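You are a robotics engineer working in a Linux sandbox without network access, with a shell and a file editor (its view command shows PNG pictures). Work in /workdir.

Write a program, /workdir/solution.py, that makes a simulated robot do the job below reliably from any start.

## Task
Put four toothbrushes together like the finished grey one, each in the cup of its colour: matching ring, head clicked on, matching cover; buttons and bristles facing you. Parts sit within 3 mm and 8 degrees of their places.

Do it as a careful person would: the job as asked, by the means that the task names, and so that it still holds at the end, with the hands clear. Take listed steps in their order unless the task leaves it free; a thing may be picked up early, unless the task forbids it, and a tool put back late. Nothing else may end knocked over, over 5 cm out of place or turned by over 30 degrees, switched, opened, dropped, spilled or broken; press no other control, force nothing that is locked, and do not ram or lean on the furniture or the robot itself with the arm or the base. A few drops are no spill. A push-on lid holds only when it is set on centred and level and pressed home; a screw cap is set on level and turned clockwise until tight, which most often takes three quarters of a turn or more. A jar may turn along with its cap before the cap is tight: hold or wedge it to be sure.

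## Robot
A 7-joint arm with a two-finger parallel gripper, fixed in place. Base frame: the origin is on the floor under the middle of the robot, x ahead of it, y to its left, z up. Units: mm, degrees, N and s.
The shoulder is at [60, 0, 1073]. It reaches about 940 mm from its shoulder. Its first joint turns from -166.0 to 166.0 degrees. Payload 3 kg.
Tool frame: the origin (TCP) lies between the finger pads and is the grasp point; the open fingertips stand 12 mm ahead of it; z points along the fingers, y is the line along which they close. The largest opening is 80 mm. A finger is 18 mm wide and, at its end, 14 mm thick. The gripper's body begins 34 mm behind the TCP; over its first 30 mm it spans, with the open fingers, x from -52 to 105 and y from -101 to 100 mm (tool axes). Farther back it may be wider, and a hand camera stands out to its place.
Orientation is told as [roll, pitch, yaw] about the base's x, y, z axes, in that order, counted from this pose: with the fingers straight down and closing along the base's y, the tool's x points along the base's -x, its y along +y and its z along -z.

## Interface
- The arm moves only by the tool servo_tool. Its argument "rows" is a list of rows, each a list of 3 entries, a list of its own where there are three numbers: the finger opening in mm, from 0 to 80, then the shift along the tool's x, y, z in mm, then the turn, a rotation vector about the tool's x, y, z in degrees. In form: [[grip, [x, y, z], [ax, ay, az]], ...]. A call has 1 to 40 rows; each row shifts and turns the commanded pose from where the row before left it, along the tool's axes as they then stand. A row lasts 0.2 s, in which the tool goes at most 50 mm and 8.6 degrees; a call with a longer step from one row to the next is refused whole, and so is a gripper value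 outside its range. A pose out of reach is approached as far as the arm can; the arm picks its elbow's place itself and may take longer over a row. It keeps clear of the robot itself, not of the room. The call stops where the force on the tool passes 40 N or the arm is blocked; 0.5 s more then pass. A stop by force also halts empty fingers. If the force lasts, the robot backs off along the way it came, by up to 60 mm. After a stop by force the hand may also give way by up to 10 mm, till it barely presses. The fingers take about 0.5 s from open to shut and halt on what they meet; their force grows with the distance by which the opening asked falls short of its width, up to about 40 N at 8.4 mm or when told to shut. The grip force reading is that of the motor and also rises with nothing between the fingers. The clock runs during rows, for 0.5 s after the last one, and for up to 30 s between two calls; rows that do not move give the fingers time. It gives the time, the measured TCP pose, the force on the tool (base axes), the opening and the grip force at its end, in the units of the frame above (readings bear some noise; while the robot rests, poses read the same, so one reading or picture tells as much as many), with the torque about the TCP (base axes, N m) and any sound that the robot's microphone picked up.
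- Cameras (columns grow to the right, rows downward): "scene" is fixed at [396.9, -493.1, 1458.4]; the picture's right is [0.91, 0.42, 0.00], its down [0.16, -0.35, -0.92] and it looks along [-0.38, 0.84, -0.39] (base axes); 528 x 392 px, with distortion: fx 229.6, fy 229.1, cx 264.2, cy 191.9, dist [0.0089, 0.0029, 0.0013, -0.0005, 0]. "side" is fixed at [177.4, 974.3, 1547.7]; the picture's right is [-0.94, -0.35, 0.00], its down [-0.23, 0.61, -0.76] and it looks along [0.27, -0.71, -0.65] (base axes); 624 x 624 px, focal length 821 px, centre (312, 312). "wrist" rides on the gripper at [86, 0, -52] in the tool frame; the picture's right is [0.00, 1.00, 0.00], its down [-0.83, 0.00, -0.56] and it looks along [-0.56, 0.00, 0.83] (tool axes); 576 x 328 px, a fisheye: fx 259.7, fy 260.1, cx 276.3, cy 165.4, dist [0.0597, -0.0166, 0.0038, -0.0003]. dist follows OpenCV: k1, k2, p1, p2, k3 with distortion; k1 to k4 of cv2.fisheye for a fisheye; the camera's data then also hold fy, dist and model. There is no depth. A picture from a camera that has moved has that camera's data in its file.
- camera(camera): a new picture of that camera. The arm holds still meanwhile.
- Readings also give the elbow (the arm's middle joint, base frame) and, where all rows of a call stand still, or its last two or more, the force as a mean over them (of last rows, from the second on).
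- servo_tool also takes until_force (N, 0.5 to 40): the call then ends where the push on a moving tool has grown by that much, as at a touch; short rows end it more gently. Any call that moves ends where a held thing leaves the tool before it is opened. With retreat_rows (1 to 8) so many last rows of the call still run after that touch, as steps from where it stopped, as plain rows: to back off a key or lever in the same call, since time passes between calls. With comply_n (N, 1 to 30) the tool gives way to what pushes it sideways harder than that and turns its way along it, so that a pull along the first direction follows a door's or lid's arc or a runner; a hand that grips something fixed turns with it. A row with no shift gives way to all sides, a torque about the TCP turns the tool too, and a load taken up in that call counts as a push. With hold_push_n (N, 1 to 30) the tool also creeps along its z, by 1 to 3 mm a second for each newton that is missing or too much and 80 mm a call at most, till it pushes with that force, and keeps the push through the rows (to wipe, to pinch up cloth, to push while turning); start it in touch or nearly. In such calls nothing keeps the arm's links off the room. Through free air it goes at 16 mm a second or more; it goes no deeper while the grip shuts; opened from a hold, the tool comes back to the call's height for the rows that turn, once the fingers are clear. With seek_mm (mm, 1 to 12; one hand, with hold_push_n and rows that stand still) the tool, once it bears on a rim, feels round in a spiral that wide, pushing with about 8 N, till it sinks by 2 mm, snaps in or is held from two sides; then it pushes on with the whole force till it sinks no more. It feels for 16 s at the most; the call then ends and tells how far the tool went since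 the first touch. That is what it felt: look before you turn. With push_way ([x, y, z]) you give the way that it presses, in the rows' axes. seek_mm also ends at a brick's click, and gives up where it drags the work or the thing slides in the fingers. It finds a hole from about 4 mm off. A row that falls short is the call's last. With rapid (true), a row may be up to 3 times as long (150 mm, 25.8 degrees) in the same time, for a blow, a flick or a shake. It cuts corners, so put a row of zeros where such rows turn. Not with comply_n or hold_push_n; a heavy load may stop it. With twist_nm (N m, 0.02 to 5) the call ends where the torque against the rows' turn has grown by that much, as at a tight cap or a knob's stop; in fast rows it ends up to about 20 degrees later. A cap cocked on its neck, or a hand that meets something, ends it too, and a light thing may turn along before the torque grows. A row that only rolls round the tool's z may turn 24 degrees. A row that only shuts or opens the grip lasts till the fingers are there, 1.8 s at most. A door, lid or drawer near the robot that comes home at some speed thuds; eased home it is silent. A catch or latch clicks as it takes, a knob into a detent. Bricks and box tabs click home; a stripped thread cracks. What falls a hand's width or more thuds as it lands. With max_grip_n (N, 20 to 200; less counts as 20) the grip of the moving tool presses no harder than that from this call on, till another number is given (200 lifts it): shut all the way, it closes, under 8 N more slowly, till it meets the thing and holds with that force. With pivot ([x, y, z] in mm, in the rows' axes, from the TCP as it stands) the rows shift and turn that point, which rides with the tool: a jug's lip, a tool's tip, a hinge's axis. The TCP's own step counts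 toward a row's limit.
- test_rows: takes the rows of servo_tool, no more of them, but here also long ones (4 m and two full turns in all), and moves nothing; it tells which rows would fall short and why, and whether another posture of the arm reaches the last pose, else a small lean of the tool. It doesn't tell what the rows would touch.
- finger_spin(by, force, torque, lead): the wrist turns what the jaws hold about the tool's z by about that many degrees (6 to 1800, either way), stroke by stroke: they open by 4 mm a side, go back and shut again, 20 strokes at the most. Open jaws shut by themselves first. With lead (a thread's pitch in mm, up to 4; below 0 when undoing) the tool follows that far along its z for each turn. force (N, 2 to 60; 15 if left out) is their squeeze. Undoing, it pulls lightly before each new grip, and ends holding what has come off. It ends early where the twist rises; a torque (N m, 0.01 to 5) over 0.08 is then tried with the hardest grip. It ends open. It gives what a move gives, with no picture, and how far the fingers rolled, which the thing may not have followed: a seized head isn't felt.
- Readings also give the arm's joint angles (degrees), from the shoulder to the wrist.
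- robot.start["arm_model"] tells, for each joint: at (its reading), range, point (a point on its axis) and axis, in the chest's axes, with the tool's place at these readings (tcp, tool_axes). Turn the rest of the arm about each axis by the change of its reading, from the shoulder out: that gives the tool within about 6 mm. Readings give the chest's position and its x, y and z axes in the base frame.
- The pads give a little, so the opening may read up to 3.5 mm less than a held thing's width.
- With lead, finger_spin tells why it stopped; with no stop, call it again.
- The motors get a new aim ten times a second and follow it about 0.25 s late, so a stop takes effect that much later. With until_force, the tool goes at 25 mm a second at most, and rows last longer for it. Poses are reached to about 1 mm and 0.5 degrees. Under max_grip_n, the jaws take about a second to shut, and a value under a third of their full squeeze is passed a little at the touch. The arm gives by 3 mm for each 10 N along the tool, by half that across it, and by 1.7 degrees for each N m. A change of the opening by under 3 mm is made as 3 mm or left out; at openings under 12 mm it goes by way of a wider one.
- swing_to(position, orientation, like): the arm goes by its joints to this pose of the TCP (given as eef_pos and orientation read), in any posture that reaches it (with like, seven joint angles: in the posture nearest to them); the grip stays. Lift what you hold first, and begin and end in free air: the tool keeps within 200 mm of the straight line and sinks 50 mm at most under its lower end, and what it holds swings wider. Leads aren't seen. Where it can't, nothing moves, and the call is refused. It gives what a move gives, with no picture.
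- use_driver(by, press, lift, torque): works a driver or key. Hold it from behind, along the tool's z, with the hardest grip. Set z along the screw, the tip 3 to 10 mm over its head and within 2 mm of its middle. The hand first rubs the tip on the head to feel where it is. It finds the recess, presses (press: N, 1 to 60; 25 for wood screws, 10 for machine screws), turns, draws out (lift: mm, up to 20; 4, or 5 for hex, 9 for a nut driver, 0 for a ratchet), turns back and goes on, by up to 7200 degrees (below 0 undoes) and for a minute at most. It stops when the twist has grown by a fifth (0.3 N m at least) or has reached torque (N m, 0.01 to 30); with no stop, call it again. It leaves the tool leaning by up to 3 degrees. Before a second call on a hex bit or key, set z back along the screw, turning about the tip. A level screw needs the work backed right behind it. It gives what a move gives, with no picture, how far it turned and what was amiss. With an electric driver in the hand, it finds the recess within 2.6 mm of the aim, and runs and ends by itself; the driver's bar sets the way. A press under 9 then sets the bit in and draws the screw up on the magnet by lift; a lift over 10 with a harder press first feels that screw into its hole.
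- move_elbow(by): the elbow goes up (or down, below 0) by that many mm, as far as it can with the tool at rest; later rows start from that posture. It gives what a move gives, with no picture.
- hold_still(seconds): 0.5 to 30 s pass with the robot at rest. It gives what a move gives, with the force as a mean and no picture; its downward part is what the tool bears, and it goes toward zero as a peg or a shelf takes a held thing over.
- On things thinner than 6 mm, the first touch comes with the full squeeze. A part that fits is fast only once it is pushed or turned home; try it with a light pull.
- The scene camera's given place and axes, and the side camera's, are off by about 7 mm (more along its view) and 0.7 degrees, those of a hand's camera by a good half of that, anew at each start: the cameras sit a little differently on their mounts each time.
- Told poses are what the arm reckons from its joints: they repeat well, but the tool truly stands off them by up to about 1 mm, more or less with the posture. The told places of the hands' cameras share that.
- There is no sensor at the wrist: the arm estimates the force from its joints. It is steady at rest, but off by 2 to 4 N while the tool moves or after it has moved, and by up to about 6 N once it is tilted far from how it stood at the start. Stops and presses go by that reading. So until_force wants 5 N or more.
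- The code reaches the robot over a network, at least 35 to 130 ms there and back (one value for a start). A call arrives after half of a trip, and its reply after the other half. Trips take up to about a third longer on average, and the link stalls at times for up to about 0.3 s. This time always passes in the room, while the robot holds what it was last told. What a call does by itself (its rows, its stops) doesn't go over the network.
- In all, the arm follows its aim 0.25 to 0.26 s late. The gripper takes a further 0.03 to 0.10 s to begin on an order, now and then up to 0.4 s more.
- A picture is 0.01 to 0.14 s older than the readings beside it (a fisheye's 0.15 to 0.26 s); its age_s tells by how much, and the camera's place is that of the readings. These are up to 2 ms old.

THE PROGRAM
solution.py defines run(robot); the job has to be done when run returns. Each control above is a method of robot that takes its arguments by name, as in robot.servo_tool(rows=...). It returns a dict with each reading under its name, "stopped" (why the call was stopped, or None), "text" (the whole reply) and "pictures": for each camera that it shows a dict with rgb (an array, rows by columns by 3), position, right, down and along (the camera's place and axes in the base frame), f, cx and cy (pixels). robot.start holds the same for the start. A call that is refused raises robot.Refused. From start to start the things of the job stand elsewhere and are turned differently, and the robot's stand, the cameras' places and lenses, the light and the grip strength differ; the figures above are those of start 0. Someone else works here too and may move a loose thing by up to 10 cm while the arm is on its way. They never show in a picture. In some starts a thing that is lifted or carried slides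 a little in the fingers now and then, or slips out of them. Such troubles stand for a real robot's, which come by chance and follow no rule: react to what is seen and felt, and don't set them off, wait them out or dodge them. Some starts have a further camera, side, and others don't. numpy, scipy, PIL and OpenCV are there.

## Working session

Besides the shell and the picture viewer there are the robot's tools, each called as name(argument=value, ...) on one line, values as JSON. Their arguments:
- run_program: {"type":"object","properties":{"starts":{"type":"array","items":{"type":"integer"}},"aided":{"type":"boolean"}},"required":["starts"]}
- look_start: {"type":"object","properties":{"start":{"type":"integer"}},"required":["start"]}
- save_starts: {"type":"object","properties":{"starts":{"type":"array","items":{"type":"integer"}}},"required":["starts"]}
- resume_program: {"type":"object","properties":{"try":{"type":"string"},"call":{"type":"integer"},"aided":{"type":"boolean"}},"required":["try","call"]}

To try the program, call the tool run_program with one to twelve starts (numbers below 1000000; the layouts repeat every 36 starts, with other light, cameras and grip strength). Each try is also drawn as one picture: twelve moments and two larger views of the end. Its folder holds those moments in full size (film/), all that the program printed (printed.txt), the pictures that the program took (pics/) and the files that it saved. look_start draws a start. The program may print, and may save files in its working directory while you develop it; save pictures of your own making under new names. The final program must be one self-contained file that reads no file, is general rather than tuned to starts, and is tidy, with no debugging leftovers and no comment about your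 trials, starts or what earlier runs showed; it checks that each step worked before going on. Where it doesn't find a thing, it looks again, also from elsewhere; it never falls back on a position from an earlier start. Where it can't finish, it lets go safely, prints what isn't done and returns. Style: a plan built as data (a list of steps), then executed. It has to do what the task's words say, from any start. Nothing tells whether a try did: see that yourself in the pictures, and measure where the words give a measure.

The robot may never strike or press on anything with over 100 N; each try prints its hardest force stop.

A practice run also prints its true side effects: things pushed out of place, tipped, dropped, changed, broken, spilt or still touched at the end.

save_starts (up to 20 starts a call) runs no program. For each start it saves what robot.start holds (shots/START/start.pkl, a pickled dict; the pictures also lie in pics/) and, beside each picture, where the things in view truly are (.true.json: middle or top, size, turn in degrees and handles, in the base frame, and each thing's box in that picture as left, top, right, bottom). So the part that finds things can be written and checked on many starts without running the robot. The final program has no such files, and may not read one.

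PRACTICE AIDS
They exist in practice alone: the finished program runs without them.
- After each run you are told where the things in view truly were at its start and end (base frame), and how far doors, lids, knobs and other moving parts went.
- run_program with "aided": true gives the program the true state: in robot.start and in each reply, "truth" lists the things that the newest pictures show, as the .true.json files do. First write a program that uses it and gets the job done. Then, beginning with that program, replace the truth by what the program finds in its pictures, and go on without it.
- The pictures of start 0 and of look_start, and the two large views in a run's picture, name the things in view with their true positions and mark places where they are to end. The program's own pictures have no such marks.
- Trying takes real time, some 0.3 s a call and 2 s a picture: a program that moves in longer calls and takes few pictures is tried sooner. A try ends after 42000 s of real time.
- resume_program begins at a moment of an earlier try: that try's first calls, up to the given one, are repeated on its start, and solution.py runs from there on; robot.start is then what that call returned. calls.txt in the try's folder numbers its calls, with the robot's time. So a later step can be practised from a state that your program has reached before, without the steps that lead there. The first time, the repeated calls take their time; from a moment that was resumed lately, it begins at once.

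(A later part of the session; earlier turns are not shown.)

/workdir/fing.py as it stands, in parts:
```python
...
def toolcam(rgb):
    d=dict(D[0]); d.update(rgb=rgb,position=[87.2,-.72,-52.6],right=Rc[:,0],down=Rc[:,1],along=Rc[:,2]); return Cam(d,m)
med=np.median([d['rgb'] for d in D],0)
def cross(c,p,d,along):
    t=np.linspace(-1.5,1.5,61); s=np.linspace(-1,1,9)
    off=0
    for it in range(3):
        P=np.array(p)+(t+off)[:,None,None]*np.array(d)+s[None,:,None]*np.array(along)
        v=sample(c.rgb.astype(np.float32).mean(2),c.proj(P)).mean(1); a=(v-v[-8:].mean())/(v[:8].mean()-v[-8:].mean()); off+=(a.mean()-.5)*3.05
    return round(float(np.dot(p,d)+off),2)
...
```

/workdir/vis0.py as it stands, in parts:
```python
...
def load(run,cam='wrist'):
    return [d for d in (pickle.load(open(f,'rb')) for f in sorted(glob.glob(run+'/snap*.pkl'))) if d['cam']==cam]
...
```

```bash
mkdir -p /workdir/src && cd /workdir
cat > src/a_base.py <<'E'
"""Assemble four toothbrushes in the cups of their colours.

The wrist camera surveys the worktop and part models are fitted to the outlines in its pictures.
A plan (a list of steps) is built from that and then executed. Every step looks at its part again,
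picks a grasp that clears the surroundings, and is checked by touch and by sight.
Units are mm, degrees and N; poses are 4 x 4 matrices in the base frame.
"""
import itertools
from collections import namedtuple
from dataclasses import dataclass, replace

import cv2
import numpy as np
from numpy.linalg import inv, norm
from scipy import ndimage, optimize
from scipy.spatial.transform import Rotation

# ---------------------------------------------------------------- geometry

X, Y, Z = np.eye(3)


def unit(v):
    return v / (norm(v, axis=-1, keepdims=True) + 1e-12)


def shift(v):
    pose = np.eye(4)
    pose[:3, 3] = v
    return pose


def turn(rotvec):
    pose = np.eye(4)
    pose[:3, :3] = cv2.Rodrigues(np.radians(rotvec, dtype=float))[0]
    return pose


def turn_about(point, rotvec):
    return shift(point) @ turn(rotvec) @ shift(-point)


def rotvec_of(pose):
    return Rotation.from_matrix(pose[:3, :3]).as_rotvec(degrees=True)


def tilt_between(a, b):
    """The shortest rotation vector that takes direction a to direction b."""
    axis = np.cross(a, b)
    return unit(axis) * np.degrees(np.arctan2(norm(axis), a @ b))


def moved_to(pose, position):
    return shift(position - pose[:3, 3]) @ pose


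def apply(pose, points):
    return points @ pose[:3, :3].T + pose[:3, 3]


def bearing(v):
    return np.degrees(np.arctan2(v[1], v[0]))


def heading(angle):
    return turn(angle * Z)[:3, 0]


def wrap(angle):
    return (angle + 180) % 360 - 180


def lattice(*axes):
    return np.stack(np.meshgrid(*axes, indexing="ij"), -1).astype(float)


def box(xs, ys, zs):
    return lattice(xs, ys, zs).reshape(-1, 3)


def lathe(*profile):
    """Points of a round body, from (radius, height) pairs."""
    angles = np.linspace(0, 2 * np.pi, 36, endpoint=False)
    return np.array([(r * np.cos(a), r * np.sin(a), z) for r, z in profile for a in angles])


# ---------------------------------------------------------------- parts

COLOURS = ("yellow", "pink", "teal", "blue")

# A part's frame has its origin under its foot, z along its axis and its front towards -y.
# `pieces` are its convex coloured bodies, whose outline is trusted above `hidden`.
Shape = namedtuple("Shape", "pieces size hidden")
SHAPES = {
    "cup": Shape([lathe((19.2, 0), (19.2, 27.8))], (38.4, 38.4, 27.8), 16),
    "handle": Shape([lathe((13.5, 0), (13.5, 105), (12.9, 115), (12, 122), (11, 131), (9.7, 135))],
                    (27, 27, 135), 36),
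    "ring": Shape([lathe((9.5, 0), (9.5, 9))], (19, 19, 9), -1),
    "head": Shape([lathe((7, 0), (7, 24), (4, 36)), lathe((3.5, 36), (3.3, 60)),
                   box((-6.2, 6.2), (-3, 3), (60, 84))], (14, 14, 84), -1),
    "cover": Shape([box((-8.75, 8.75), (-10.4, 10.4), (0, 28.8))], (17.5, 20.8, 28.8), -1),
}


@dataclass(eq=False)
class Part:
    kind: str
    colour: str
    pose: np.ndarray = None  # None while it is not known where the part is
    since: int = 0  # the first picture that shows it at this pose
    match: float = 0.0  # the share of its outline that the last fit found

    @property
    def shape(self):
        return SHAPES[self.kind]

    @property
    def foot(self):
        return self.pose[:3, 3]

    @property
    def axis(self):
        return self.pose[:3, 2]

    @property
    def centre(self):
        return self.foot + self.axis * self.shape.size[2] / 2


E
cat > src/b_view.py <<'E'
# ---------------------------------------------------------------- pictures

def ramp(x, low, high):
    return np.clip((x - low) / (high - low), 0, 1)


# How much a pixel is of a tint, from a = log(red / green) and b = log(blue / green), both taken
# against the worktop.
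TINTS = {
    "yellow": lambda a, b: ramp(-b, .5, .9) * ramp(a, .6, .4),
    "pink": lambda a, b: ramp(a, .15, .35) * ramp(b, -.02, .1),
    "teal": lambda a, b: ramp(-a, .2, .5) * ramp(b, .35, .2),
    "blue": lambda a, b: ramp(b, .2, .45) * ramp(-a, .1, .3),
    "white": lambda a, b: ramp(np.hypot(a + .02, b - .03), .26, .1),
    "wood": lambda a, b: ramp(np.hypot(a - .13, (b + .28) * .6), .14, .06),
}


def chroma(rgb):
    level = np.log(rgb + np.float32(5))
    return level[..., ::2] - level[..., 1:2]


def sample(image, pixels):
    flat = pixels.reshape(len(pixels), -1, 2).astype(np.float32)
    values = cv2.remap(image, flat, None, cv2.INTER_LINEAR, borderMode=cv2.BORDER_REPLICATE)
    return values.reshape(pixels.shape[:-1] + image.shape[2:]).astype(np.float32)


class Camera:
    """What is learnt about the wrist camera: the error of its mount and its colour cast."""

    def __init__(self):
        self.mount = np.eye(4)
        self.cast = np.zeros(2)

    def tint(self, rgb, colour):
        return TINTS[colour](*np.moveaxis(chroma(rgb) - self.cast, -1, 0))

    def learn_cast(self, views):
        pixels = np.concatenate([view.rgb[view.clear][::7] for view in views])
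        bright = pixels[:, 2] >= np.percentile(pixels[:, 2], 70)
        self.cast = np.median(chroma(pixels[bright]), axis=0)

    def learn_place(self, views):
        """Shift the mount until the edges of the dark finger pads fall where they are seen."""
        view = views[-1]
        grey = np.median([v.rgb.mean(2) for v in views], axis=0).astype(np.float32)
        half = view.opening / 2
        edges = [((8.75, half + 2, 9.45), (8.75, half + 7, 9.45), Z),
                 ((-8.75, half + 2, -5.47), (-8.75, half + 6, -5.47), -Z),
                 ((8.75, half + 9.38, -3), (8.75, half + 9.38, 7), Y),
                 ((-8.75, half + .1, -4), (-8.75, half + .1, -2), -Y)]
        sides = np.array([(1, 1, 1), (1, -1, 1)])
        points = np.concatenate([np.linspace(a, b, 6) * s for a, b, _ in edges for s in sides])
        outward = np.repeat([n * s for _, _, n in edges for s in sides], 6, axis=0)

        def misfit(offsets, width):
            at = points - np.reshape(offsets, (-1, 1, 3))
            inner, outer = (sample(grey, view.project(apply(view.tool, at + k * width * outward)))
                            for k in (-1, 1))
            return ((inner - outer) / (inner + outer + 40) ** .5).mean(1)

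        offsets = box(*[np.arange(-12, 12.1, 1.0)] * 3)
        rough = offsets[misfit(offsets, 1.5).argmin()]
        simplex = rough + np.vstack([np.zeros(3), np.eye(3)]) * .5
        best = optimize.minimize(lambda offset: misfit(offset, .6)[0], rough, method="Nelder-Mead",
                                 options={"initial_simplex": simplex, "xatol": .02})
        self.mount = shift(best.x) @ self.mount


class View:
    """One picture of the wrist camera, with its fisheye geometry."""

    def __init__(self, picture, tool, opening, camera):
        self.rgb = np.ascontiguousarray(picture["rgb"], np.uint8)
        self.tool, self.opening, self.camera = tool, opening, camera
        told = shift(picture["position"])
        axes = np.column_stack([picture[name] for name in ("right", "down", "along")])
        told[:3, :3] = Rotation.from_matrix(axes).as_matrix()
        self.on_tool = inv(tool) @ told
        self.focal = np.array([picture["f"], picture["fy"]])
        self.middle = np.array([picture["cx"], picture["cy"]])
        self.lens = np.append(np.asarray(picture["dist"])[3::-1], 1)
        self.inside, self.clear = self._masks()

    @property
    def pose(self):
        return self.tool @ self.camera.mount @ self.on_tool

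    def project(self, points):
        pose = self.pose
        local = (points - pose[:3, 3]) @ pose[:3, :3]
        radius = np.hypot(local[..., 0], local[..., 1]) + 1e-9
        angle = np.arctan2(radius, local[..., 2])
        scale = angle * np.polyval(self.lens, np.minimum(angle, 1.5) ** 2) / radius
        return local[..., :2] * scale[..., None] * self.focal + self.middle

    def ray(self, pixel):
        flat = (pixel - self.middle) / self.focal
        angle = norm(flat)
        for _ in range(6):
            angle = norm(flat) / np.polyval(self.lens, angle ** 2)
        return self.pose[:3, :3] @ np.append(unit(flat) * np.sin(angle), np.cos(angle))

    def _masks(self):
        """The pixels inside the lens circle, and those of them that the hand does not cover."""
        mask = np.zeros(self.rgb.shape[:2], np.uint8)
        cv2.circle(mask, self.middle.astype(int), int(1.1 * self.focal[0]), 1, -1)
        mask = np.pad(mask[5:-26, 5:-5], ((5, 26), (5, 5)))
        inside = mask > 0
        half = self.opening / 2
        finger = np.vstack([box((-13, 13), (half - 4, half + 16), (13,)),
                            box((-15, 15), (half - 4, half + 32), (-20, -45))])
        for side in (1, -1):
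            pixels = self.project(apply(self.tool, finger * (1, side, 1)))
            cv2.fillConvexPoly(mask, cv2.convexHull(pixels.astype(np.int32)), 0)
        return inside, mask > 0

    def shows(self, pixels, held=False):
        mask = self.inside if held else self.clear
        columns, rows = (np.clip(pixels[..., k], 0, mask.shape[1 - k] - 1).astype(int) for k in (0, 1))
        return mask[rows, columns]

    def outline(self, body):
        """Points along the outline of a convex body, their pixels and their outward normals."""
        rays = body - self.pose[:3, 3]
        ahead = unit(rays.mean(0))
        across = unit(np.cross(ahead, self.pose[:3, 1]))
        flat = rays @ np.column_stack([across, np.cross(ahead, across)]) / (rays @ ahead)[:, None]
        hull = cv2.convexHull((flat * 1000).astype(np.float32), returnPoints=False)[:, 0]
        loop = body[np.append(hull, hull[0])]
        lengths = np.append(0, np.cumsum(norm(np.diff(self.project(loop), axis=0), axis=1)))
        stations = np.linspace(.3, lengths[-1], int(np.clip(lengths[-1] / 2, 12, 120)), endpoint=False)
        points, onward = (np.column_stack([np.interp(stations + step, lengths, c) for c in loop.T])
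                          for step in (0, .05))
        pixels = self.project(points)
        normals = unit(self.project(onward) - pixels)[:, ::-1] * (1, -1)
        return points, pixels, normals * np.sign(((pixels - pixels.mean(0)) * normals).sum())

    def edges(self, pixels, normals, colour, reach):
        """How far along each normal the colour ends, in pixels, and whether it clearly does."""
        steps = np.arange(-reach - 4, reach + 4.1, .5)
        strips = sample(self.rgb, pixels[:, None] + steps[:, None] * normals[:, None])
        kernel = np.sign(np.arange(6, -7, -1)) / 6
        drop = ndimage.correlate1d(self.camera.tint(strips, colour), kernel, axis=1)[:, 8:-8]
        at = (drop - .01 * abs(steps[8:-8])).argmax(1) + 8
        for _ in range(2):
            window = strips[np.arange(len(at))[:, None], at[:, None] + np.arange(-5, 6)]
            window = window - window[:, -2:].mean(1, keepdims=True)
            step = window[:, :2].mean(1, keepdims=True)
            filled = np.clip((window * step).sum(2) / ((step ** 2).sum(2) + 1e-6), -.2, 1.2)
            offsets = steps[at] + (filled[:, 1:-1].sum(1) - 4.5) / 2
            at = np.clip(np.rint((offsets - steps[0]) * 2).astype(int), 5, len(steps) - 6)
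        return offsets, drop.max(1) > .45


# ---------------------------------------------------------------- fitting and finding

# How far a pose may be off: three shifts and three turns.
LOOSE = (20, 20, 20, 30, 30, 30)
LEVEL = (20, 20, 20, .02, .02, 30)


def outline_errors(part, view, reach, held=False):
    """The outline points found in a view, their errors in pixels, the pixels that each one moves
    for a mm of shift, and how many points were looked for."""
    if not view.shows(view.project(part.centre), held=True):
        return np.zeros((0, 3)), np.zeros(0), np.zeros((0, 3)), 0
    outlines = [view.outline(apply(part.pose, piece)) for piece in part.shape.pieces]
    points, pixels, normals = (np.concatenate(column) for column in zip(*outlines))
    wanted = view.shows(pixels, held) & ((points - part.foot) @ part.axis > part.shape.hidden)
    errors, found = view.edges(pixels, normals, part.colour, reach)
    slopes = ((view.project(points + .01 * np.eye(3)[:, None]) - pixels) * normals).sum(2).T * 100
    found &= wanted
    return points[found], errors[found], slopes[found], wanted.sum()


def motion_slopes(points, slopes, frame):
    """Pixels per mm and per degree of a motion of the points along and about a frame's axes."""
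    turns = np.radians(np.cross(points - frame[:3, 3], slopes))
    return np.hstack([slopes @ frame[:3, :3], turns @ frame[:3, :3]])


def motion(step):
    return shift(step[:3]) @ turn(step[3:6])


def rate(part, views, held=False):
    """The share of a part's outline that is where its pose says, in the better half of the views."""
    shares = []
    for view in views:
        _, errors, slopes, wanted = outline_errors(part, view, 2, held)
        if wanted > 8:
            shares.append((abs(errors) < .6 + .4 * norm(slopes, axis=1)).sum() / wanted)
    return np.mean(sorted(shares)[len(shares) // 3:]) if shares else 0.0


def fit(parts, views, freedom, reaches=(6, 4, 3, 2, 2), axes=np.eye(4), held=False, calibrate=False):
    """Move the parts, and with `calibrate` the camera's mount, until the outlines match the views.

    `freedom` is counted along `axes`. A seventh unknown of each part takes up the blur of its edge.
    """
    mount_freedom = (.3, .3, .02, 1, 1, 1) if calibrate else (1e-4,) * 6
    stiffness = np.concatenate([np.tile([*freedom, .1], len(parts)), mount_freedom]) ** -2.0
    total = np.zeros(len(stiffness))
    for reach in reaches:
        matrix, pull = np.diag(stiffness), -stiffness * total
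        frames = [moved_to(axes, part.centre) for part in parts]
        for (k, part), view in itertools.product(enumerate(parts), views):
            points, errors, slopes, wanted = outline_errors(part, view, reach, held)
            if len(errors) <= .15 * wanted:
                continue
            errors = errors - total[7 * k + 6]
            rows = np.column_stack([motion_slopes(points, slopes, frames[k]), np.ones(len(errors)),
                                    -motion_slopes(points, slopes, view.tool)])
            weighted = rows.T / (1 + (errors / (reach ** 2 / 8)) ** 2)
            index = np.r_[7 * k:7 * k + 7, -6:0]
            matrix[np.ix_(index, index)] += weighted @ rows
            pull[index] += weighted @ errors
        step = np.linalg.solve(matrix, pull)
        total += step
        for k, part in enumerate(parts):
            part.pose = frames[k] @ motion(step[7 * k:]) @ inv(frames[k]) @ part.pose
        if calibrate:
            views[0].camera.mount = motion(step[-6:]) @ views[0].camera.mount
    for part in parts:
        part.match = rate(part, views, held)


def nearest_views(views, point, count):
    showing = [view for view in views if view.shows(view.project(point))]
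    return sorted(showing, key=lambda view: norm(view.pose[:3, 3] - point))[:count]


def votes(views, points, colours):
    """For each colour, the share of the views in which each point has it."""
    tints = np.zeros((len(colours),) + points.shape[:-1], np.float32)
    count = np.zeros(points.shape[:-1], np.float32)
    for view in views:
        pixels = view.project(points)
        shown = view.shows(pixels)
        count += shown
        for k, colour in enumerate(colours):
            tints[k] += shown * sample(view.camera.tint(view.rgb, colour).astype(np.float32), pixels)
    return tints / np.maximum(count, min(3, len(views)))


def peaks(share, points, size, count):
    """The places where a lump of votes of about this size stands out from its surroundings."""
    cell = points[1, 1, 1] - points[0, 0, 0]
    inner, outer = ((np.array(s) / cell // 2 * 2 + 1).astype(int)
                    for s in (np.multiply(size, .8), np.add(size, (24, 24, 0))))
    contrast = ndimage.uniform_filter(share, inner) - 1.3 * ndimage.uniform_filter(share, outer)
    best = (contrast == ndimage.maximum_filter(contrast, inner + 2)) & (contrast > .12)
    return points[best][np.argsort(-contrast[best])[:count]]


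# The attitudes in which each kind of part may rest, from which fits are started.
STANDING = [np.eye(4)]
RESTING = {
    "ring": STANDING + [turn(a * Z) @ turn(90 * X) for a in range(0, 180, 45)]
    + [turn(a * Z) @ turn(40 * X) for a in range(0, 360, 90)],
    "cover": [turn(a * Z) @ turn(side) for side in (0 * X, 90 * X, 90 * Y) for a in range(0, 180, 45)],
}


def recognise(kind, colour, places, attitudes, views):
    """The best fit of such a part at each of the places, the best of all first."""
    results = []
    for place in places:
        near = nearest_views(views, place, 8)
        middle = shift(-Z * SHAPES[kind].size[2] / 2)
        trials = [Part(kind, colour, shift(place) @ attitude @ middle) for attitude in attitudes]
        for trial in trials:
            fit([trial], near, LEVEL, (7, 5, 3))
        trials = sorted(trials, key=lambda trial: -trial.match)[:4]
        for trial in trials:
            fit([trial], near, LEVEL if attitudes is STANDING else LOOSE, (4, 3, 3, 2, 2))
        results.append(max(trials, key=lambda trial: trial.match))
    return sorted(results, key=lambda trial: -trial.match)


E
cat > build.py <<'E'
import glob
open('/workdir/sol.py','w').write(''.join(open(f).read() for f in sorted(glob.glob('/workdir/src/*.py'))).rstrip()+'\n')
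E
cat > t1.py <<'E'
import build,sys,time,pickle,glob
from sol import *
np.set_printoptions(suppress=True,linewidth=200,precision=2)
def toolpose(d):
    T=shift(d['p']); T[:3,:3]=Rotation.from_euler('xyz',d['ori'],degrees=True).as_matrix()@np.diag([-1,1,-1.]); return T
def loadv(run,tag='survey',cam=None):
    cam=cam or Camera()
    D=[d for d in (pickle.load(open(f,'rb')) for f in sorted(glob.glob(run+'/snap*.pkl'))) if d['cam']=='wrist' and (tag is None or d['tag']==tag)]
    return [View(d,toolpose(d),d['w'],cam) for d in D],cam
L=pickle.load(open('layouts.pkl','rb'))
def cmp(p,s):
    c=p.foot+p.axis*(165.5/2 if p.kind=='handle' else p.shape.size[2]/2)
    T=[t for t in L[s%36] if p.kind in t['name']]
    if not T: return c
    t=min(T,key=lambda t:norm(t['centre']-c)); return c-t['centre'],'tilt %.0f/%d yaw %.0f/%d foot %.1f'%(np.degrees(np.arccos(p.axis[2])),t['tilt'],bearing(p.pose[:3,0]),t['yaw'],p.foot[2])
if __name__=='__main__':
  for s in (2,8,11,34):
    V,cam=loadv(f'runs/008_start{s}'); t=time.time()
    cam.learn_cast(V); cam.learn_place(V); print(s,cam.cast,cam.mount[:3,3],time.time()-t)
    for sub in (V[:3],V[3:6],V[6:9],V[:6]):
        c=Camera(); 
        for v in sub: v.camera=c
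        c.learn_place(sub); print('   ',c.mount[:3,3])
        for v in sub: v.camera=cam
    V,_=loadv(f'runs/008_start{s}',cam=cam)
    P=lattice(np.arange(150,850,4),np.arange(100,750,4),np.arange(856,1010,5)); W=votes(V,P,COLOURS); print('votes',time.time()-t)
    parts=[]
    for kind in ('handle','cup','ring','cover'):
        for col,w in zip(COLOURS,W):
            zs=slice(None) if kind=='handle' else slice(0,13)
            pk=peaks(w[:,:,zs],P[:,:,zs],SHAPES[kind].size,6); pk=[p for p in pk if all(norm((p-q.centre)[:2])>q.shape.size[0]/2+3 for q in parts)][:3]
            r=recognise(kind,col,pk,RESTING.get(kind,STANDING),V); parts.append(r[0]); print(kind,col,np.array([x.match for x in r]),cmp(r[0],s),'%.1f'%(time.time()-t))
        if kind=='cup':
            fit(parts,V,LEVEL,calibrate=True); print('mount',cam.mount[:3,3],rotvec_of(cam.mount))
    fit(parts,V,LEVEL,(3,2,2),calibrate=True); print('mount',cam.mount[:3,3],rotvec_of(cam.mount))
    for p in parts: print(p.kind,p.colour,round(p.match,2),cmp(p,s))
E
python t1.py
```

```text
2 [ 0.1  -0.15] [ 3.57 -0.42  2.68] 0.3915417194366455
    [ 4.17 -0.66  2.6 ]
    [ 4.03 -0.33  2.15]
    [ 3.83 -0.27  2.53]
    [ 4.01 -0.33  2.16]
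votes 2.54784893989563
handle yellow [0.31 0.17 0.07] (array([ -32.73, -220.23, -114.17]), 'tilt 0/0 yaw -6/-45 foot 753.1') 2.8
handle pink [0.37 0.37 0.04] (array([ -73.68, -107.84, -128.19]), 'tilt 0/0 yaw 2/-45 foot 739.1') 3.0
handle teal [0.61 0.3  0.13] (array([-0.08,  0.17, -0.2 ]), 'tilt 0/0 yaw -14/-45 foot 867.0') 3.2
handle blue [0.34 0.27 0.07] (array([  85.89,  -30.67, -113.81]), 'tilt 0/0 yaw 11/-45 foot 753.4') 3.4
cup yellow [0.64 0.1  0.06] [633.92 245.1  882.48] 3.6
cup pink [0.71 0.27 0.08] [598.12 280.05 885.18] 3.8
cup teal [0.57 0.39 0.29] [782.7  564.48 899.08] 3.9
cup blue [0.76 0.24 0.07] [669.16 207.94 887.34] 4.1
mount [ 3.78 -0.19  2.68] [-0.18 -0.15  0.03]
ring yellow [0.76 0.28 0.26] (array([-0.2 ,  0.55, -0.19]), 'tilt 46/0 yaw -6/57 foot 860.7') 5.4
ring pink [0.55 0.37 0.31] (array([-66.35, -56.42,  13.36]), 'tilt 28/0 yaw -81/4 foot 881.4') 6.3
ring teal [0.94 0.46 0.4 ] (array([-0.31, -0.07, -0.36]), 'tilt 1/0 yaw 23/4 foot 867.1') 7.2
ring blue [1.   0.24] (array([-0.38, -0.07, -0.09]), 'tilt 2/0 yaw 7/-126 foot 867.4') 7.7
cover yellow [0.32] (array([ 80.18, 201.1 ,  20.24]), 'tilt 10/0 yaw -17/-131 foot 880.1') 8.1
cover pink [0.28 0.15] (array([-163.43,  104.61,   17.95]), 'tilt 89/0 yaw 53/73 foot 891.6') 9.0
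cover teal [0.88 0.36 0.23] (array([ 0.01,  0.01, -0.25]), 'tilt 89/90 yaw 112/-69 foot 869.5') 11.0
cover blue [0.18] (array([-84.94,  28.33,   9.47]), 'tilt 7/0 yaw 153/73 foot 869.2') 11.5
mount [ 3.99 -0.03  2.69] [-0.14 -0.23  0.03]
handle yellow 0.32 (array([ -33.56, -219.05, -113.81]), 'tilt 0/0 yaw 22/-45 foot 753.4')
handle pink 0.34 (array([ -74.23, -106.81, -127.26]), 'tilt 0/0 yaw 12/-45 foot 740.0')
handle teal 0.65 (array([-0.36,  0.39,  0.52]), 'tilt 0/0 yaw 13/-45 foot 867.8')
handle blue 0.34 (array([  85.43,  -29.82, -113.57]), 'tilt 0/0 yaw 19/-45 foot 753.7')
cup yellow 0.58 [632.97 245.64 884.02]
cup pink 0.67 [597.72 280.34 886.25]
cup teal 0.58 [781.01 563.42 902.02]
cup blue 0.67 [668.91 208.99 886.78]
ring yellow 0.65 (array([-0.1 ,  0.57,  0.11]), 'tilt 46/0 yaw -6/57 foot 861.0')
ring pink 0.56 (array([-66.26, -56.32,  13.66]), 'tilt 28/0 yaw -80/4 foot 881.7')
ring teal 0.98 (array([-0.19, -0.03, -0.28]), 'tilt 1/0 yaw 35/4 foot 867.2')
ring blue 1.0 (array([-0.21,  0.03, -0.14]), 'tilt 2/0 yaw 10/-126 foot 867.4')
cover yellow 0.34 (array([ 80.27, 201.15,  20.06]), 'tilt 10/0 yaw -20/-131 foot 879.9')
cover pink 0.27 (array([-163.21,  104.42,   18.1 ]), 'tilt 89/0 yaw 53/73 foot 891.7')
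cover teal 0.87 (array([ 0.13,  0.13, -0.21]), 'tilt 89/90 yaw 112/-69 foot 869.6')
cover blue 0.27 (array([-85.1 ,  27.95,  12.74]), 'tilt 7/0 yaw 153/73 foot 872.4')
8 [ 0.1  -0.17] [-4.73  3.74 -0.95] 0.40076351165771484
    [-5.2   3.12 -0.23]
    [-4.99  3.12 -0.97]
    [-4.56  3.97 -1.2 ]
    [-5.01  3.12 -1.01]
votes 2.5205466747283936
handle yellow [0.25 0.17 0.1 ] (array([ -28.71,  -85.41, -119.23]), 'tilt 0/0 yaw -16/-45 foot 748.0') 2.7
handle pink [0.36 0.2  0.05] (array([  90.1 ,  -32.81, -112.7 ]), 'tilt 0/0 yaw -61/-45 foot 754.6') 3.0
handle teal [0.56 0.36 0.21] (array([ 0.21,  0.15, -0.16]), 'tilt 0/0 yaw -26/-45 foot 867.1') 3.2
handle blue [0.3  0.07 0.03] (array([ -84.59,  -28.94, -115.56]), 'tilt 0/0 yaw 24/-45 foot 751.7') 3.5
cup yellow [0.53 0.21 0.14] [598.56 351.38 883.81] 3.7
cup pink [0.71 0.18 0.17] [562.96 386.41 885.79] 3.9
cup teal [0.55 0.42 0.12] [746.54 670.48 900.43] 4.1
cup blue [0.78 0.19 0.14] [633.68 314.58 888.29] 4.4
mount [-4.8   3.73 -0.98] [-0.31 -0.02  0.04]
ring yellow [0.84 0.36 0.21] (array([ 0.23,  1.3 , -0.05]), 'tilt 14/0 yaw 26/118 foot 867.6') 6.2
ring pink [0.78 0.32] (array([-0.27,  0.24,  0.77]), 'tilt 43/0 yaw -4/103 foot 861.5') 7.1
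ring teal [0.96 0.58 0.47] (array([-0.68,  0.94,  0.69]), 'tilt 26/0 yaw -21/-87 foot 868.7') 8.0
ring blue [0.95 0.2 ] (array([-0.95,  0.59, -0.05]), 'tilt 3/0 yaw 8/-149 foot 859.5') 8.8
cover yellow [0.4] (array([84.29, 28.07, 20.65]), 'tilt 7/0 yaw 36/140 foot 880.4') 9.2
cover pink [0.31 0.2 ] (array([91.66, 64.86, 10.91]), 'tilt 6/0 yaw 132/-102 foot 878.6') 9.9
cover teal [0.79 0.21] (array([-0.22,  0.93, -0.29]), 'tilt 1/0 yaw 79/-102 foot 867.3') 10.6
cover blue [0.18] (array([29.11, 84.38, 21.83]), 'tilt 4/90 yaw 150/-4 foot 876.5') 11.0
mount [-4.9   3.93 -0.98] [-0.25 -0.07  0.06]
handle yellow 0.25 (array([ -29.66,  -85.13, -117.78]), 'tilt 0/0 yaw -25/-45 foot 749.5')
handle pink 0.38 (array([  89.57,  -31.66, -112.96]), 'tilt 0/0 yaw -78/-45 foot 754.3')
handle teal 0.65 (array([0.09, 0.47, 0.84]), 'tilt 0/0 yaw -38/-45 foot 868.1')
handle blue 0.34 (array([ -84.54,  -29.23, -111.49]), 'tilt 0/0 yaw 7/-45 foot 755.8')
cup yellow 0.54 [597.3  352.46 884.32]
cup pink 0.69 [562.32 386.81 886.97]
cup teal 0.59 [744.8  669.55 902.96]
cup blue 0.73 [633.25 315.79 887.04]
ring yellow 0.85 (array([0.42, 1.4 , 0.42]), 'tilt 14/0 yaw 31/118 foot 868.1')
ring pink 0.79 (array([-0.17,  0.43,  1.29]), 'tilt 43/0 yaw -2/103 foot 862.0')
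ring teal 0.93 (array([-0.34,  1.04,  0.94]), 'tilt 26/0 yaw -19/-87 foot 868.9')
ring blue 0.84 (array([-0.77,  0.84,  0.07]), 'tilt 3/0 yaw 11/-149 foot 859.6')
cover yellow 0.41 (array([84.4 , 27.9 , 20.96]), 'tilt 7/0 yaw 35/140 foot 880.7')
cover pink 0.39 (array([91.33, 64.49, 12.71]), 'tilt 6/0 yaw 133/-102 foot 880.4')
cover teal 0.87 (array([0.03, 1.04, 0.18]), 'tilt 1/0 yaw 78/-102 foot 867.8')
cover blue 0.27 (array([29.2 , 84.61, 23.35]), 'tilt 4/90 yaw 149/-4 foot 878.0')
11 [ 0.06 -0.12] [ 5.91  4.22 -5.18] 0.3123171329498291
    [ 5.95  4.09 -4.29]
    [ 6.15  4.12 -4.55]
    [ 6.35  4.4  -5.18]
    [ 6.21  4.05 -4.64]
votes 2.439077377319336
handle yellow [0.22 0.18 0.07] (array([  92.19, -189.3 ,  -88.97]), 'tilt 0/0 yaw -14/-45 foot 778.3') 2.7
handle pink [0.37 0.15 0.07] (array([ -72.4 ,  -73.05, -104.61]), 'tilt 0/0 yaw 78/-45 foot 762.6') 2.9
handle teal [0.29 0.19 0.03] (array([-121.58, -151.62, -109.21]), 'tilt 0/0 yaw -43/-45 foot 758.0') 3.2
handle blue [0.48 0.37 0.24] (array([-0.22, -0.34,  0.5 ]), 'tilt 0/0 yaw 34/-45 foot 867.8') 3.4
cup yellow [0.24 0.15 0.14] [427.17 319.19 850.86] 3.6
cup pink [0.78 0.17 0.14] [562.6  314.48 888.27] 3.7
cup teal [0.52 0.39 0.13] [745.65 597.95 902.25] 3.9
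cup blue [0.56 0.23 0.15] [632.92 244.28 887.62] 4.1
mount [ 5.79  3.96 -5.16] [ 0.04 -0.12  0.01]
ring yellow [0.64 0.31 0.2 ] (array([ 0.56,  0.73, -0.1 ]), 'tilt 16/0 yaw 24/85 foot 859.6') 5.4
ring pink [0.81 0.19] (array([ 0.7 , -0.22,  0.47]), 'tilt 47/41 yaw -32/-26 foot 866.4') 6.0
ring teal [0.95 0.56 0.45] (array([0.81, 0.06, 1.35]), 'tilt 5/0 yaw 41/161 foot 868.9') 6.9
ring blue [0.92 0.7 ] (array([ 0.76, -0.09,  0.36]), 'tilt 1/0 yaw 66/-108 foot 867.9') 7.5
cover yellow [0.36] (array([73.09, 71.12, 13.84]), 'tilt 5/0 yaw 93/-45 foot 881.5') 7.9
cover pink [0.32 0.22] (array([112.42,  31.29,  10.12]), 'tilt 9/0 yaw 135/-45 foot 877.9') 8.6
cover teal [0.32 0.2 ] (array([-102.3 ,   81.71,   16.96]), 'tilt 5/0 yaw 123/-15 foot 876.6') 9.4
cover blue [0.59] (array([0.55, 0.28, 0.38]), 'tilt 3/0 yaw 165/-15 foot 860.0') 9.8
mount [ 5.75  4.08 -5.16] [ 0.06 -0.13  0.03]
handle yellow 0.19 (array([  90.67, -188.51,  -89.19]), 'tilt 0/0 yaw -21/-45 foot 778.1')
handle pink 0.37 (array([ -71.5 ,  -72.92, -103.71]), 'tilt 0/0 yaw 111/-45 foot 763.5')
handle teal 0.29 (array([-121.01, -151.24, -109.11]), 'tilt 0/0 yaw -58/-45 foot 758.1')
handle blue 0.61 (array([-0.  , -0.5 ,  1.73]), 'tilt 0/0 yaw 23/-45 foot 869.0')
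cup yellow 0.26 [428.13 318.15 852.38]
cup pink 0.67 [563.11 314.95 888.85]
cup teal 0.5 [745.03 597.52 904.37]
cup blue 0.52 [633.43 244.56 887.73]
ring yellow 0.59 (array([0.54, 0.76, 0.23]), 'tilt 16/0 yaw 20/85 foot 859.9')
ring pink 0.81 (array([ 0.78, -0.17,  0.59]), 'tilt 47/41 yaw -32/-26 foot 866.5')
ring teal 0.94 (array([0.81, 0.14, 1.29]), 'tilt 5/0 yaw 53/161 foot 868.8')
ring blue 0.93 (array([ 0.7 , -0.06,  0.69]), 'tilt 1/0 yaw 87/-108 foot 868.2')
cover yellow 0.36 (array([73.06, 71.12, 13.36]), 'tilt 5/0 yaw 93/-45 foot 881.0')
cover pink 0.35 (array([112.34,  31.23,  11.17]), 'tilt 9/0 yaw 136/-45 foot 878.9')
cover teal 0.31 (array([-102.21,   81.8 ,   18.01]), 'tilt 5/0 yaw 123/-15 foot 877.7')
cover blue 0.65 (array([0.6 , 0.23, 0.54]), 'tilt 3/0 yaw 165/-15 foot 860.2')
34 [ 0.14 -0.14] [-3.27  1.93  5.31] 0.31256842613220215
    [-2.92  2.33  4.25]
    [-2.67  1.76  4.09]
    [-3.18  2.39  4.83]
    [-2.66  1.72  4.14]
votes 2.3583202362060547
handle yellow [0.22 0.06 0.05] (array([ -59.72, -190.7 , -114.82]), 'tilt 0/0 yaw -34/-45 foot 752.4') 2.6
handle pink [0.31 0.03 0.01] (array([-117.08,  -91.67, -105.53]), 'tilt 0/0 yaw 25/-45 foot 761.7') 2.8
handle teal [0.25 0.2  0.1 ] (array([-136.53, -148.11, -123.15]), 'tilt 0/0 yaw -3/-45 foot 744.1') 3.1
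handle blue [0.21 0.08 0.03] (array([-143.92, -140.32, -115.59]), 'tilt 0/0 yaw 45/-45 foot 751.7') 3.4
cup yellow [0.44 0.18 0.15] [705.39 316.96 884.72] 3.6
cup pink [0.59 0.17 0.07] [670.06 351.78 886.52] 3.8
cup teal [0.64 0.5  0.22] [634.84 387.13 887.03] 3.9
cup blue [0.59 0.56 0.13] [740.67 279.98 886.31] 4.1
mount [-3.1   2.11  5.32] [-0.08  0.19 -0.67]
ring yellow [0.92 0.24 0.22] (array([0.12, 2.05, 0.37]), 'tilt 2/0 yaw 29/10 foot 867.9') 5.3
ring pink [0.85 0.31 0.28] (array([ 0.61,  1.58, -0.69]), 'tilt 6/0 yaw 13/-118 foot 858.8') 6.2
ring teal [0.89 0.44 0.42] (array([ 0.61,  2.21, -2.16]), 'tilt 5/0 yaw 33/70 foot 857.4') 7.0
ring blue [0.89 0.17] (array([ 0.38,  2.04, -0.12]), 'tilt 90/90 yaw 52/-128 foot 868.8') 7.6
cover yellow [0.25 0.19] (array([ 83.98, 132.64,  38.52]), 'tilt 8/0 yaw 2/102 foot 906.2') 8.3
cover pink [0.34 0.14] (array([121.45,  94.44,   6.68]), 'tilt 7/0 yaw 139/102 foot 874.4') 9.0
cover teal [0.34 0.2 ] (array([300.35, 325.89,  -3.56]), 'tilt 93/0 yaw 14/-90 foot 871.3') 9.7
cover blue [0.1] (array([203.08,  22.49,  -3.37]), 'tilt 95/0 yaw 163/102 foot 880.0') 10.0
mount [-3.11  2.46  5.32] [-0.02  0.22 -0.68]
handle yellow 0.28 (array([ -60.31, -191.11, -114.8 ]), 'tilt 0/0 yaw -39/-45 foot 752.4')
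handle pink 0.34 (array([-119.2 ,  -93.94, -104.94]), 'tilt 0/0 yaw 7/-45 foot 762.3')
handle teal 0.35 (array([-140.08, -148.27, -113.74]), 'tilt 0/0 yaw -12/-45 foot 753.5')
handle blue 0.29 (array([-145.66, -141.95, -114.5 ]), 'tilt 0/0 yaw 57/-45 foot 752.8')
cup yellow 0.49 [704.32 318.14 882.83]
cup pink 0.67 [669.14 351.82 886.94]
cup teal 0.87 [633.85 386.96 887.41]
cup blue 0.75 [740.87 281.01 885.88]
ring yellow 0.92 (array([ 0.05,  2.05, -0.05]), 'tilt 2/0 yaw 31/10 foot 867.5')
ring pink 0.89 (array([ 0.5 ,  1.55, -0.68]), 'tilt 6/0 yaw 6/-118 foot 858.8')
ring teal 0.93 (array([ 0.6 ,  2.14, -2.29]), 'tilt 5/0 yaw 33/70 foot 857.2')
ring blue 0.89 (array([ 0.23,  1.96, -0.51]), 'tilt 90/90 yaw 52/-128 foot 868.5')
cover yellow 0.25 (array([ 83.59, 133.14,  38.68]), 'tilt 8/0 yaw 2/102 foot 906.4')
cover pink 0.37 (array([121.15,  93.59,  10.08]), 'tilt 7/0 yaw 135/102 foot 877.8')
cover teal 0.44 (array([300.18, 325.85,  -4.87]), 'tilt 93/0 yaw 17/-90 foot 870.0')
cover blue 0.16 (array([202.51,  20.86,   2.5 ]), 'tilt 95/0 yaw 163/102 foot 885.9')
```

```bash
cd /workdir && cat > t2.py <<'E'
from t1 import *
from PIL import Image
PAL=dict(yellow=(255,220,0),pink=(255,60,160),teal=(0,220,170),blue=(40,80,255),white=(120,120,120),wood=(120,70,20))
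def tintim(v):
    return np.clip(sum(v.camera.tint(v.rgb,c)[...,None]*np.array(PAL[c]) for c in PAL),0,255).astype(np.uint8)*v.clear[...,None]
if __name__=='__main__':
    rows=[]
    for s,i in ((11,6),(34,6),(2,1),(8,5)):
        V,cam=loadv(f'runs/008_start{s}'); cam.learn_cast(V); cam.learn_place(V);V,_=loadv(f'runs/008_start{s}',cam=cam)
        rows.append(np.hstack([V[i].rgb,tintim(V[i])]))
    Image.fromarray(np.vstack(rows)).resize((1728,1968),Image.BICUBIC).save('v/s.png')
E
python t2.py
```

```text
(no output)
```

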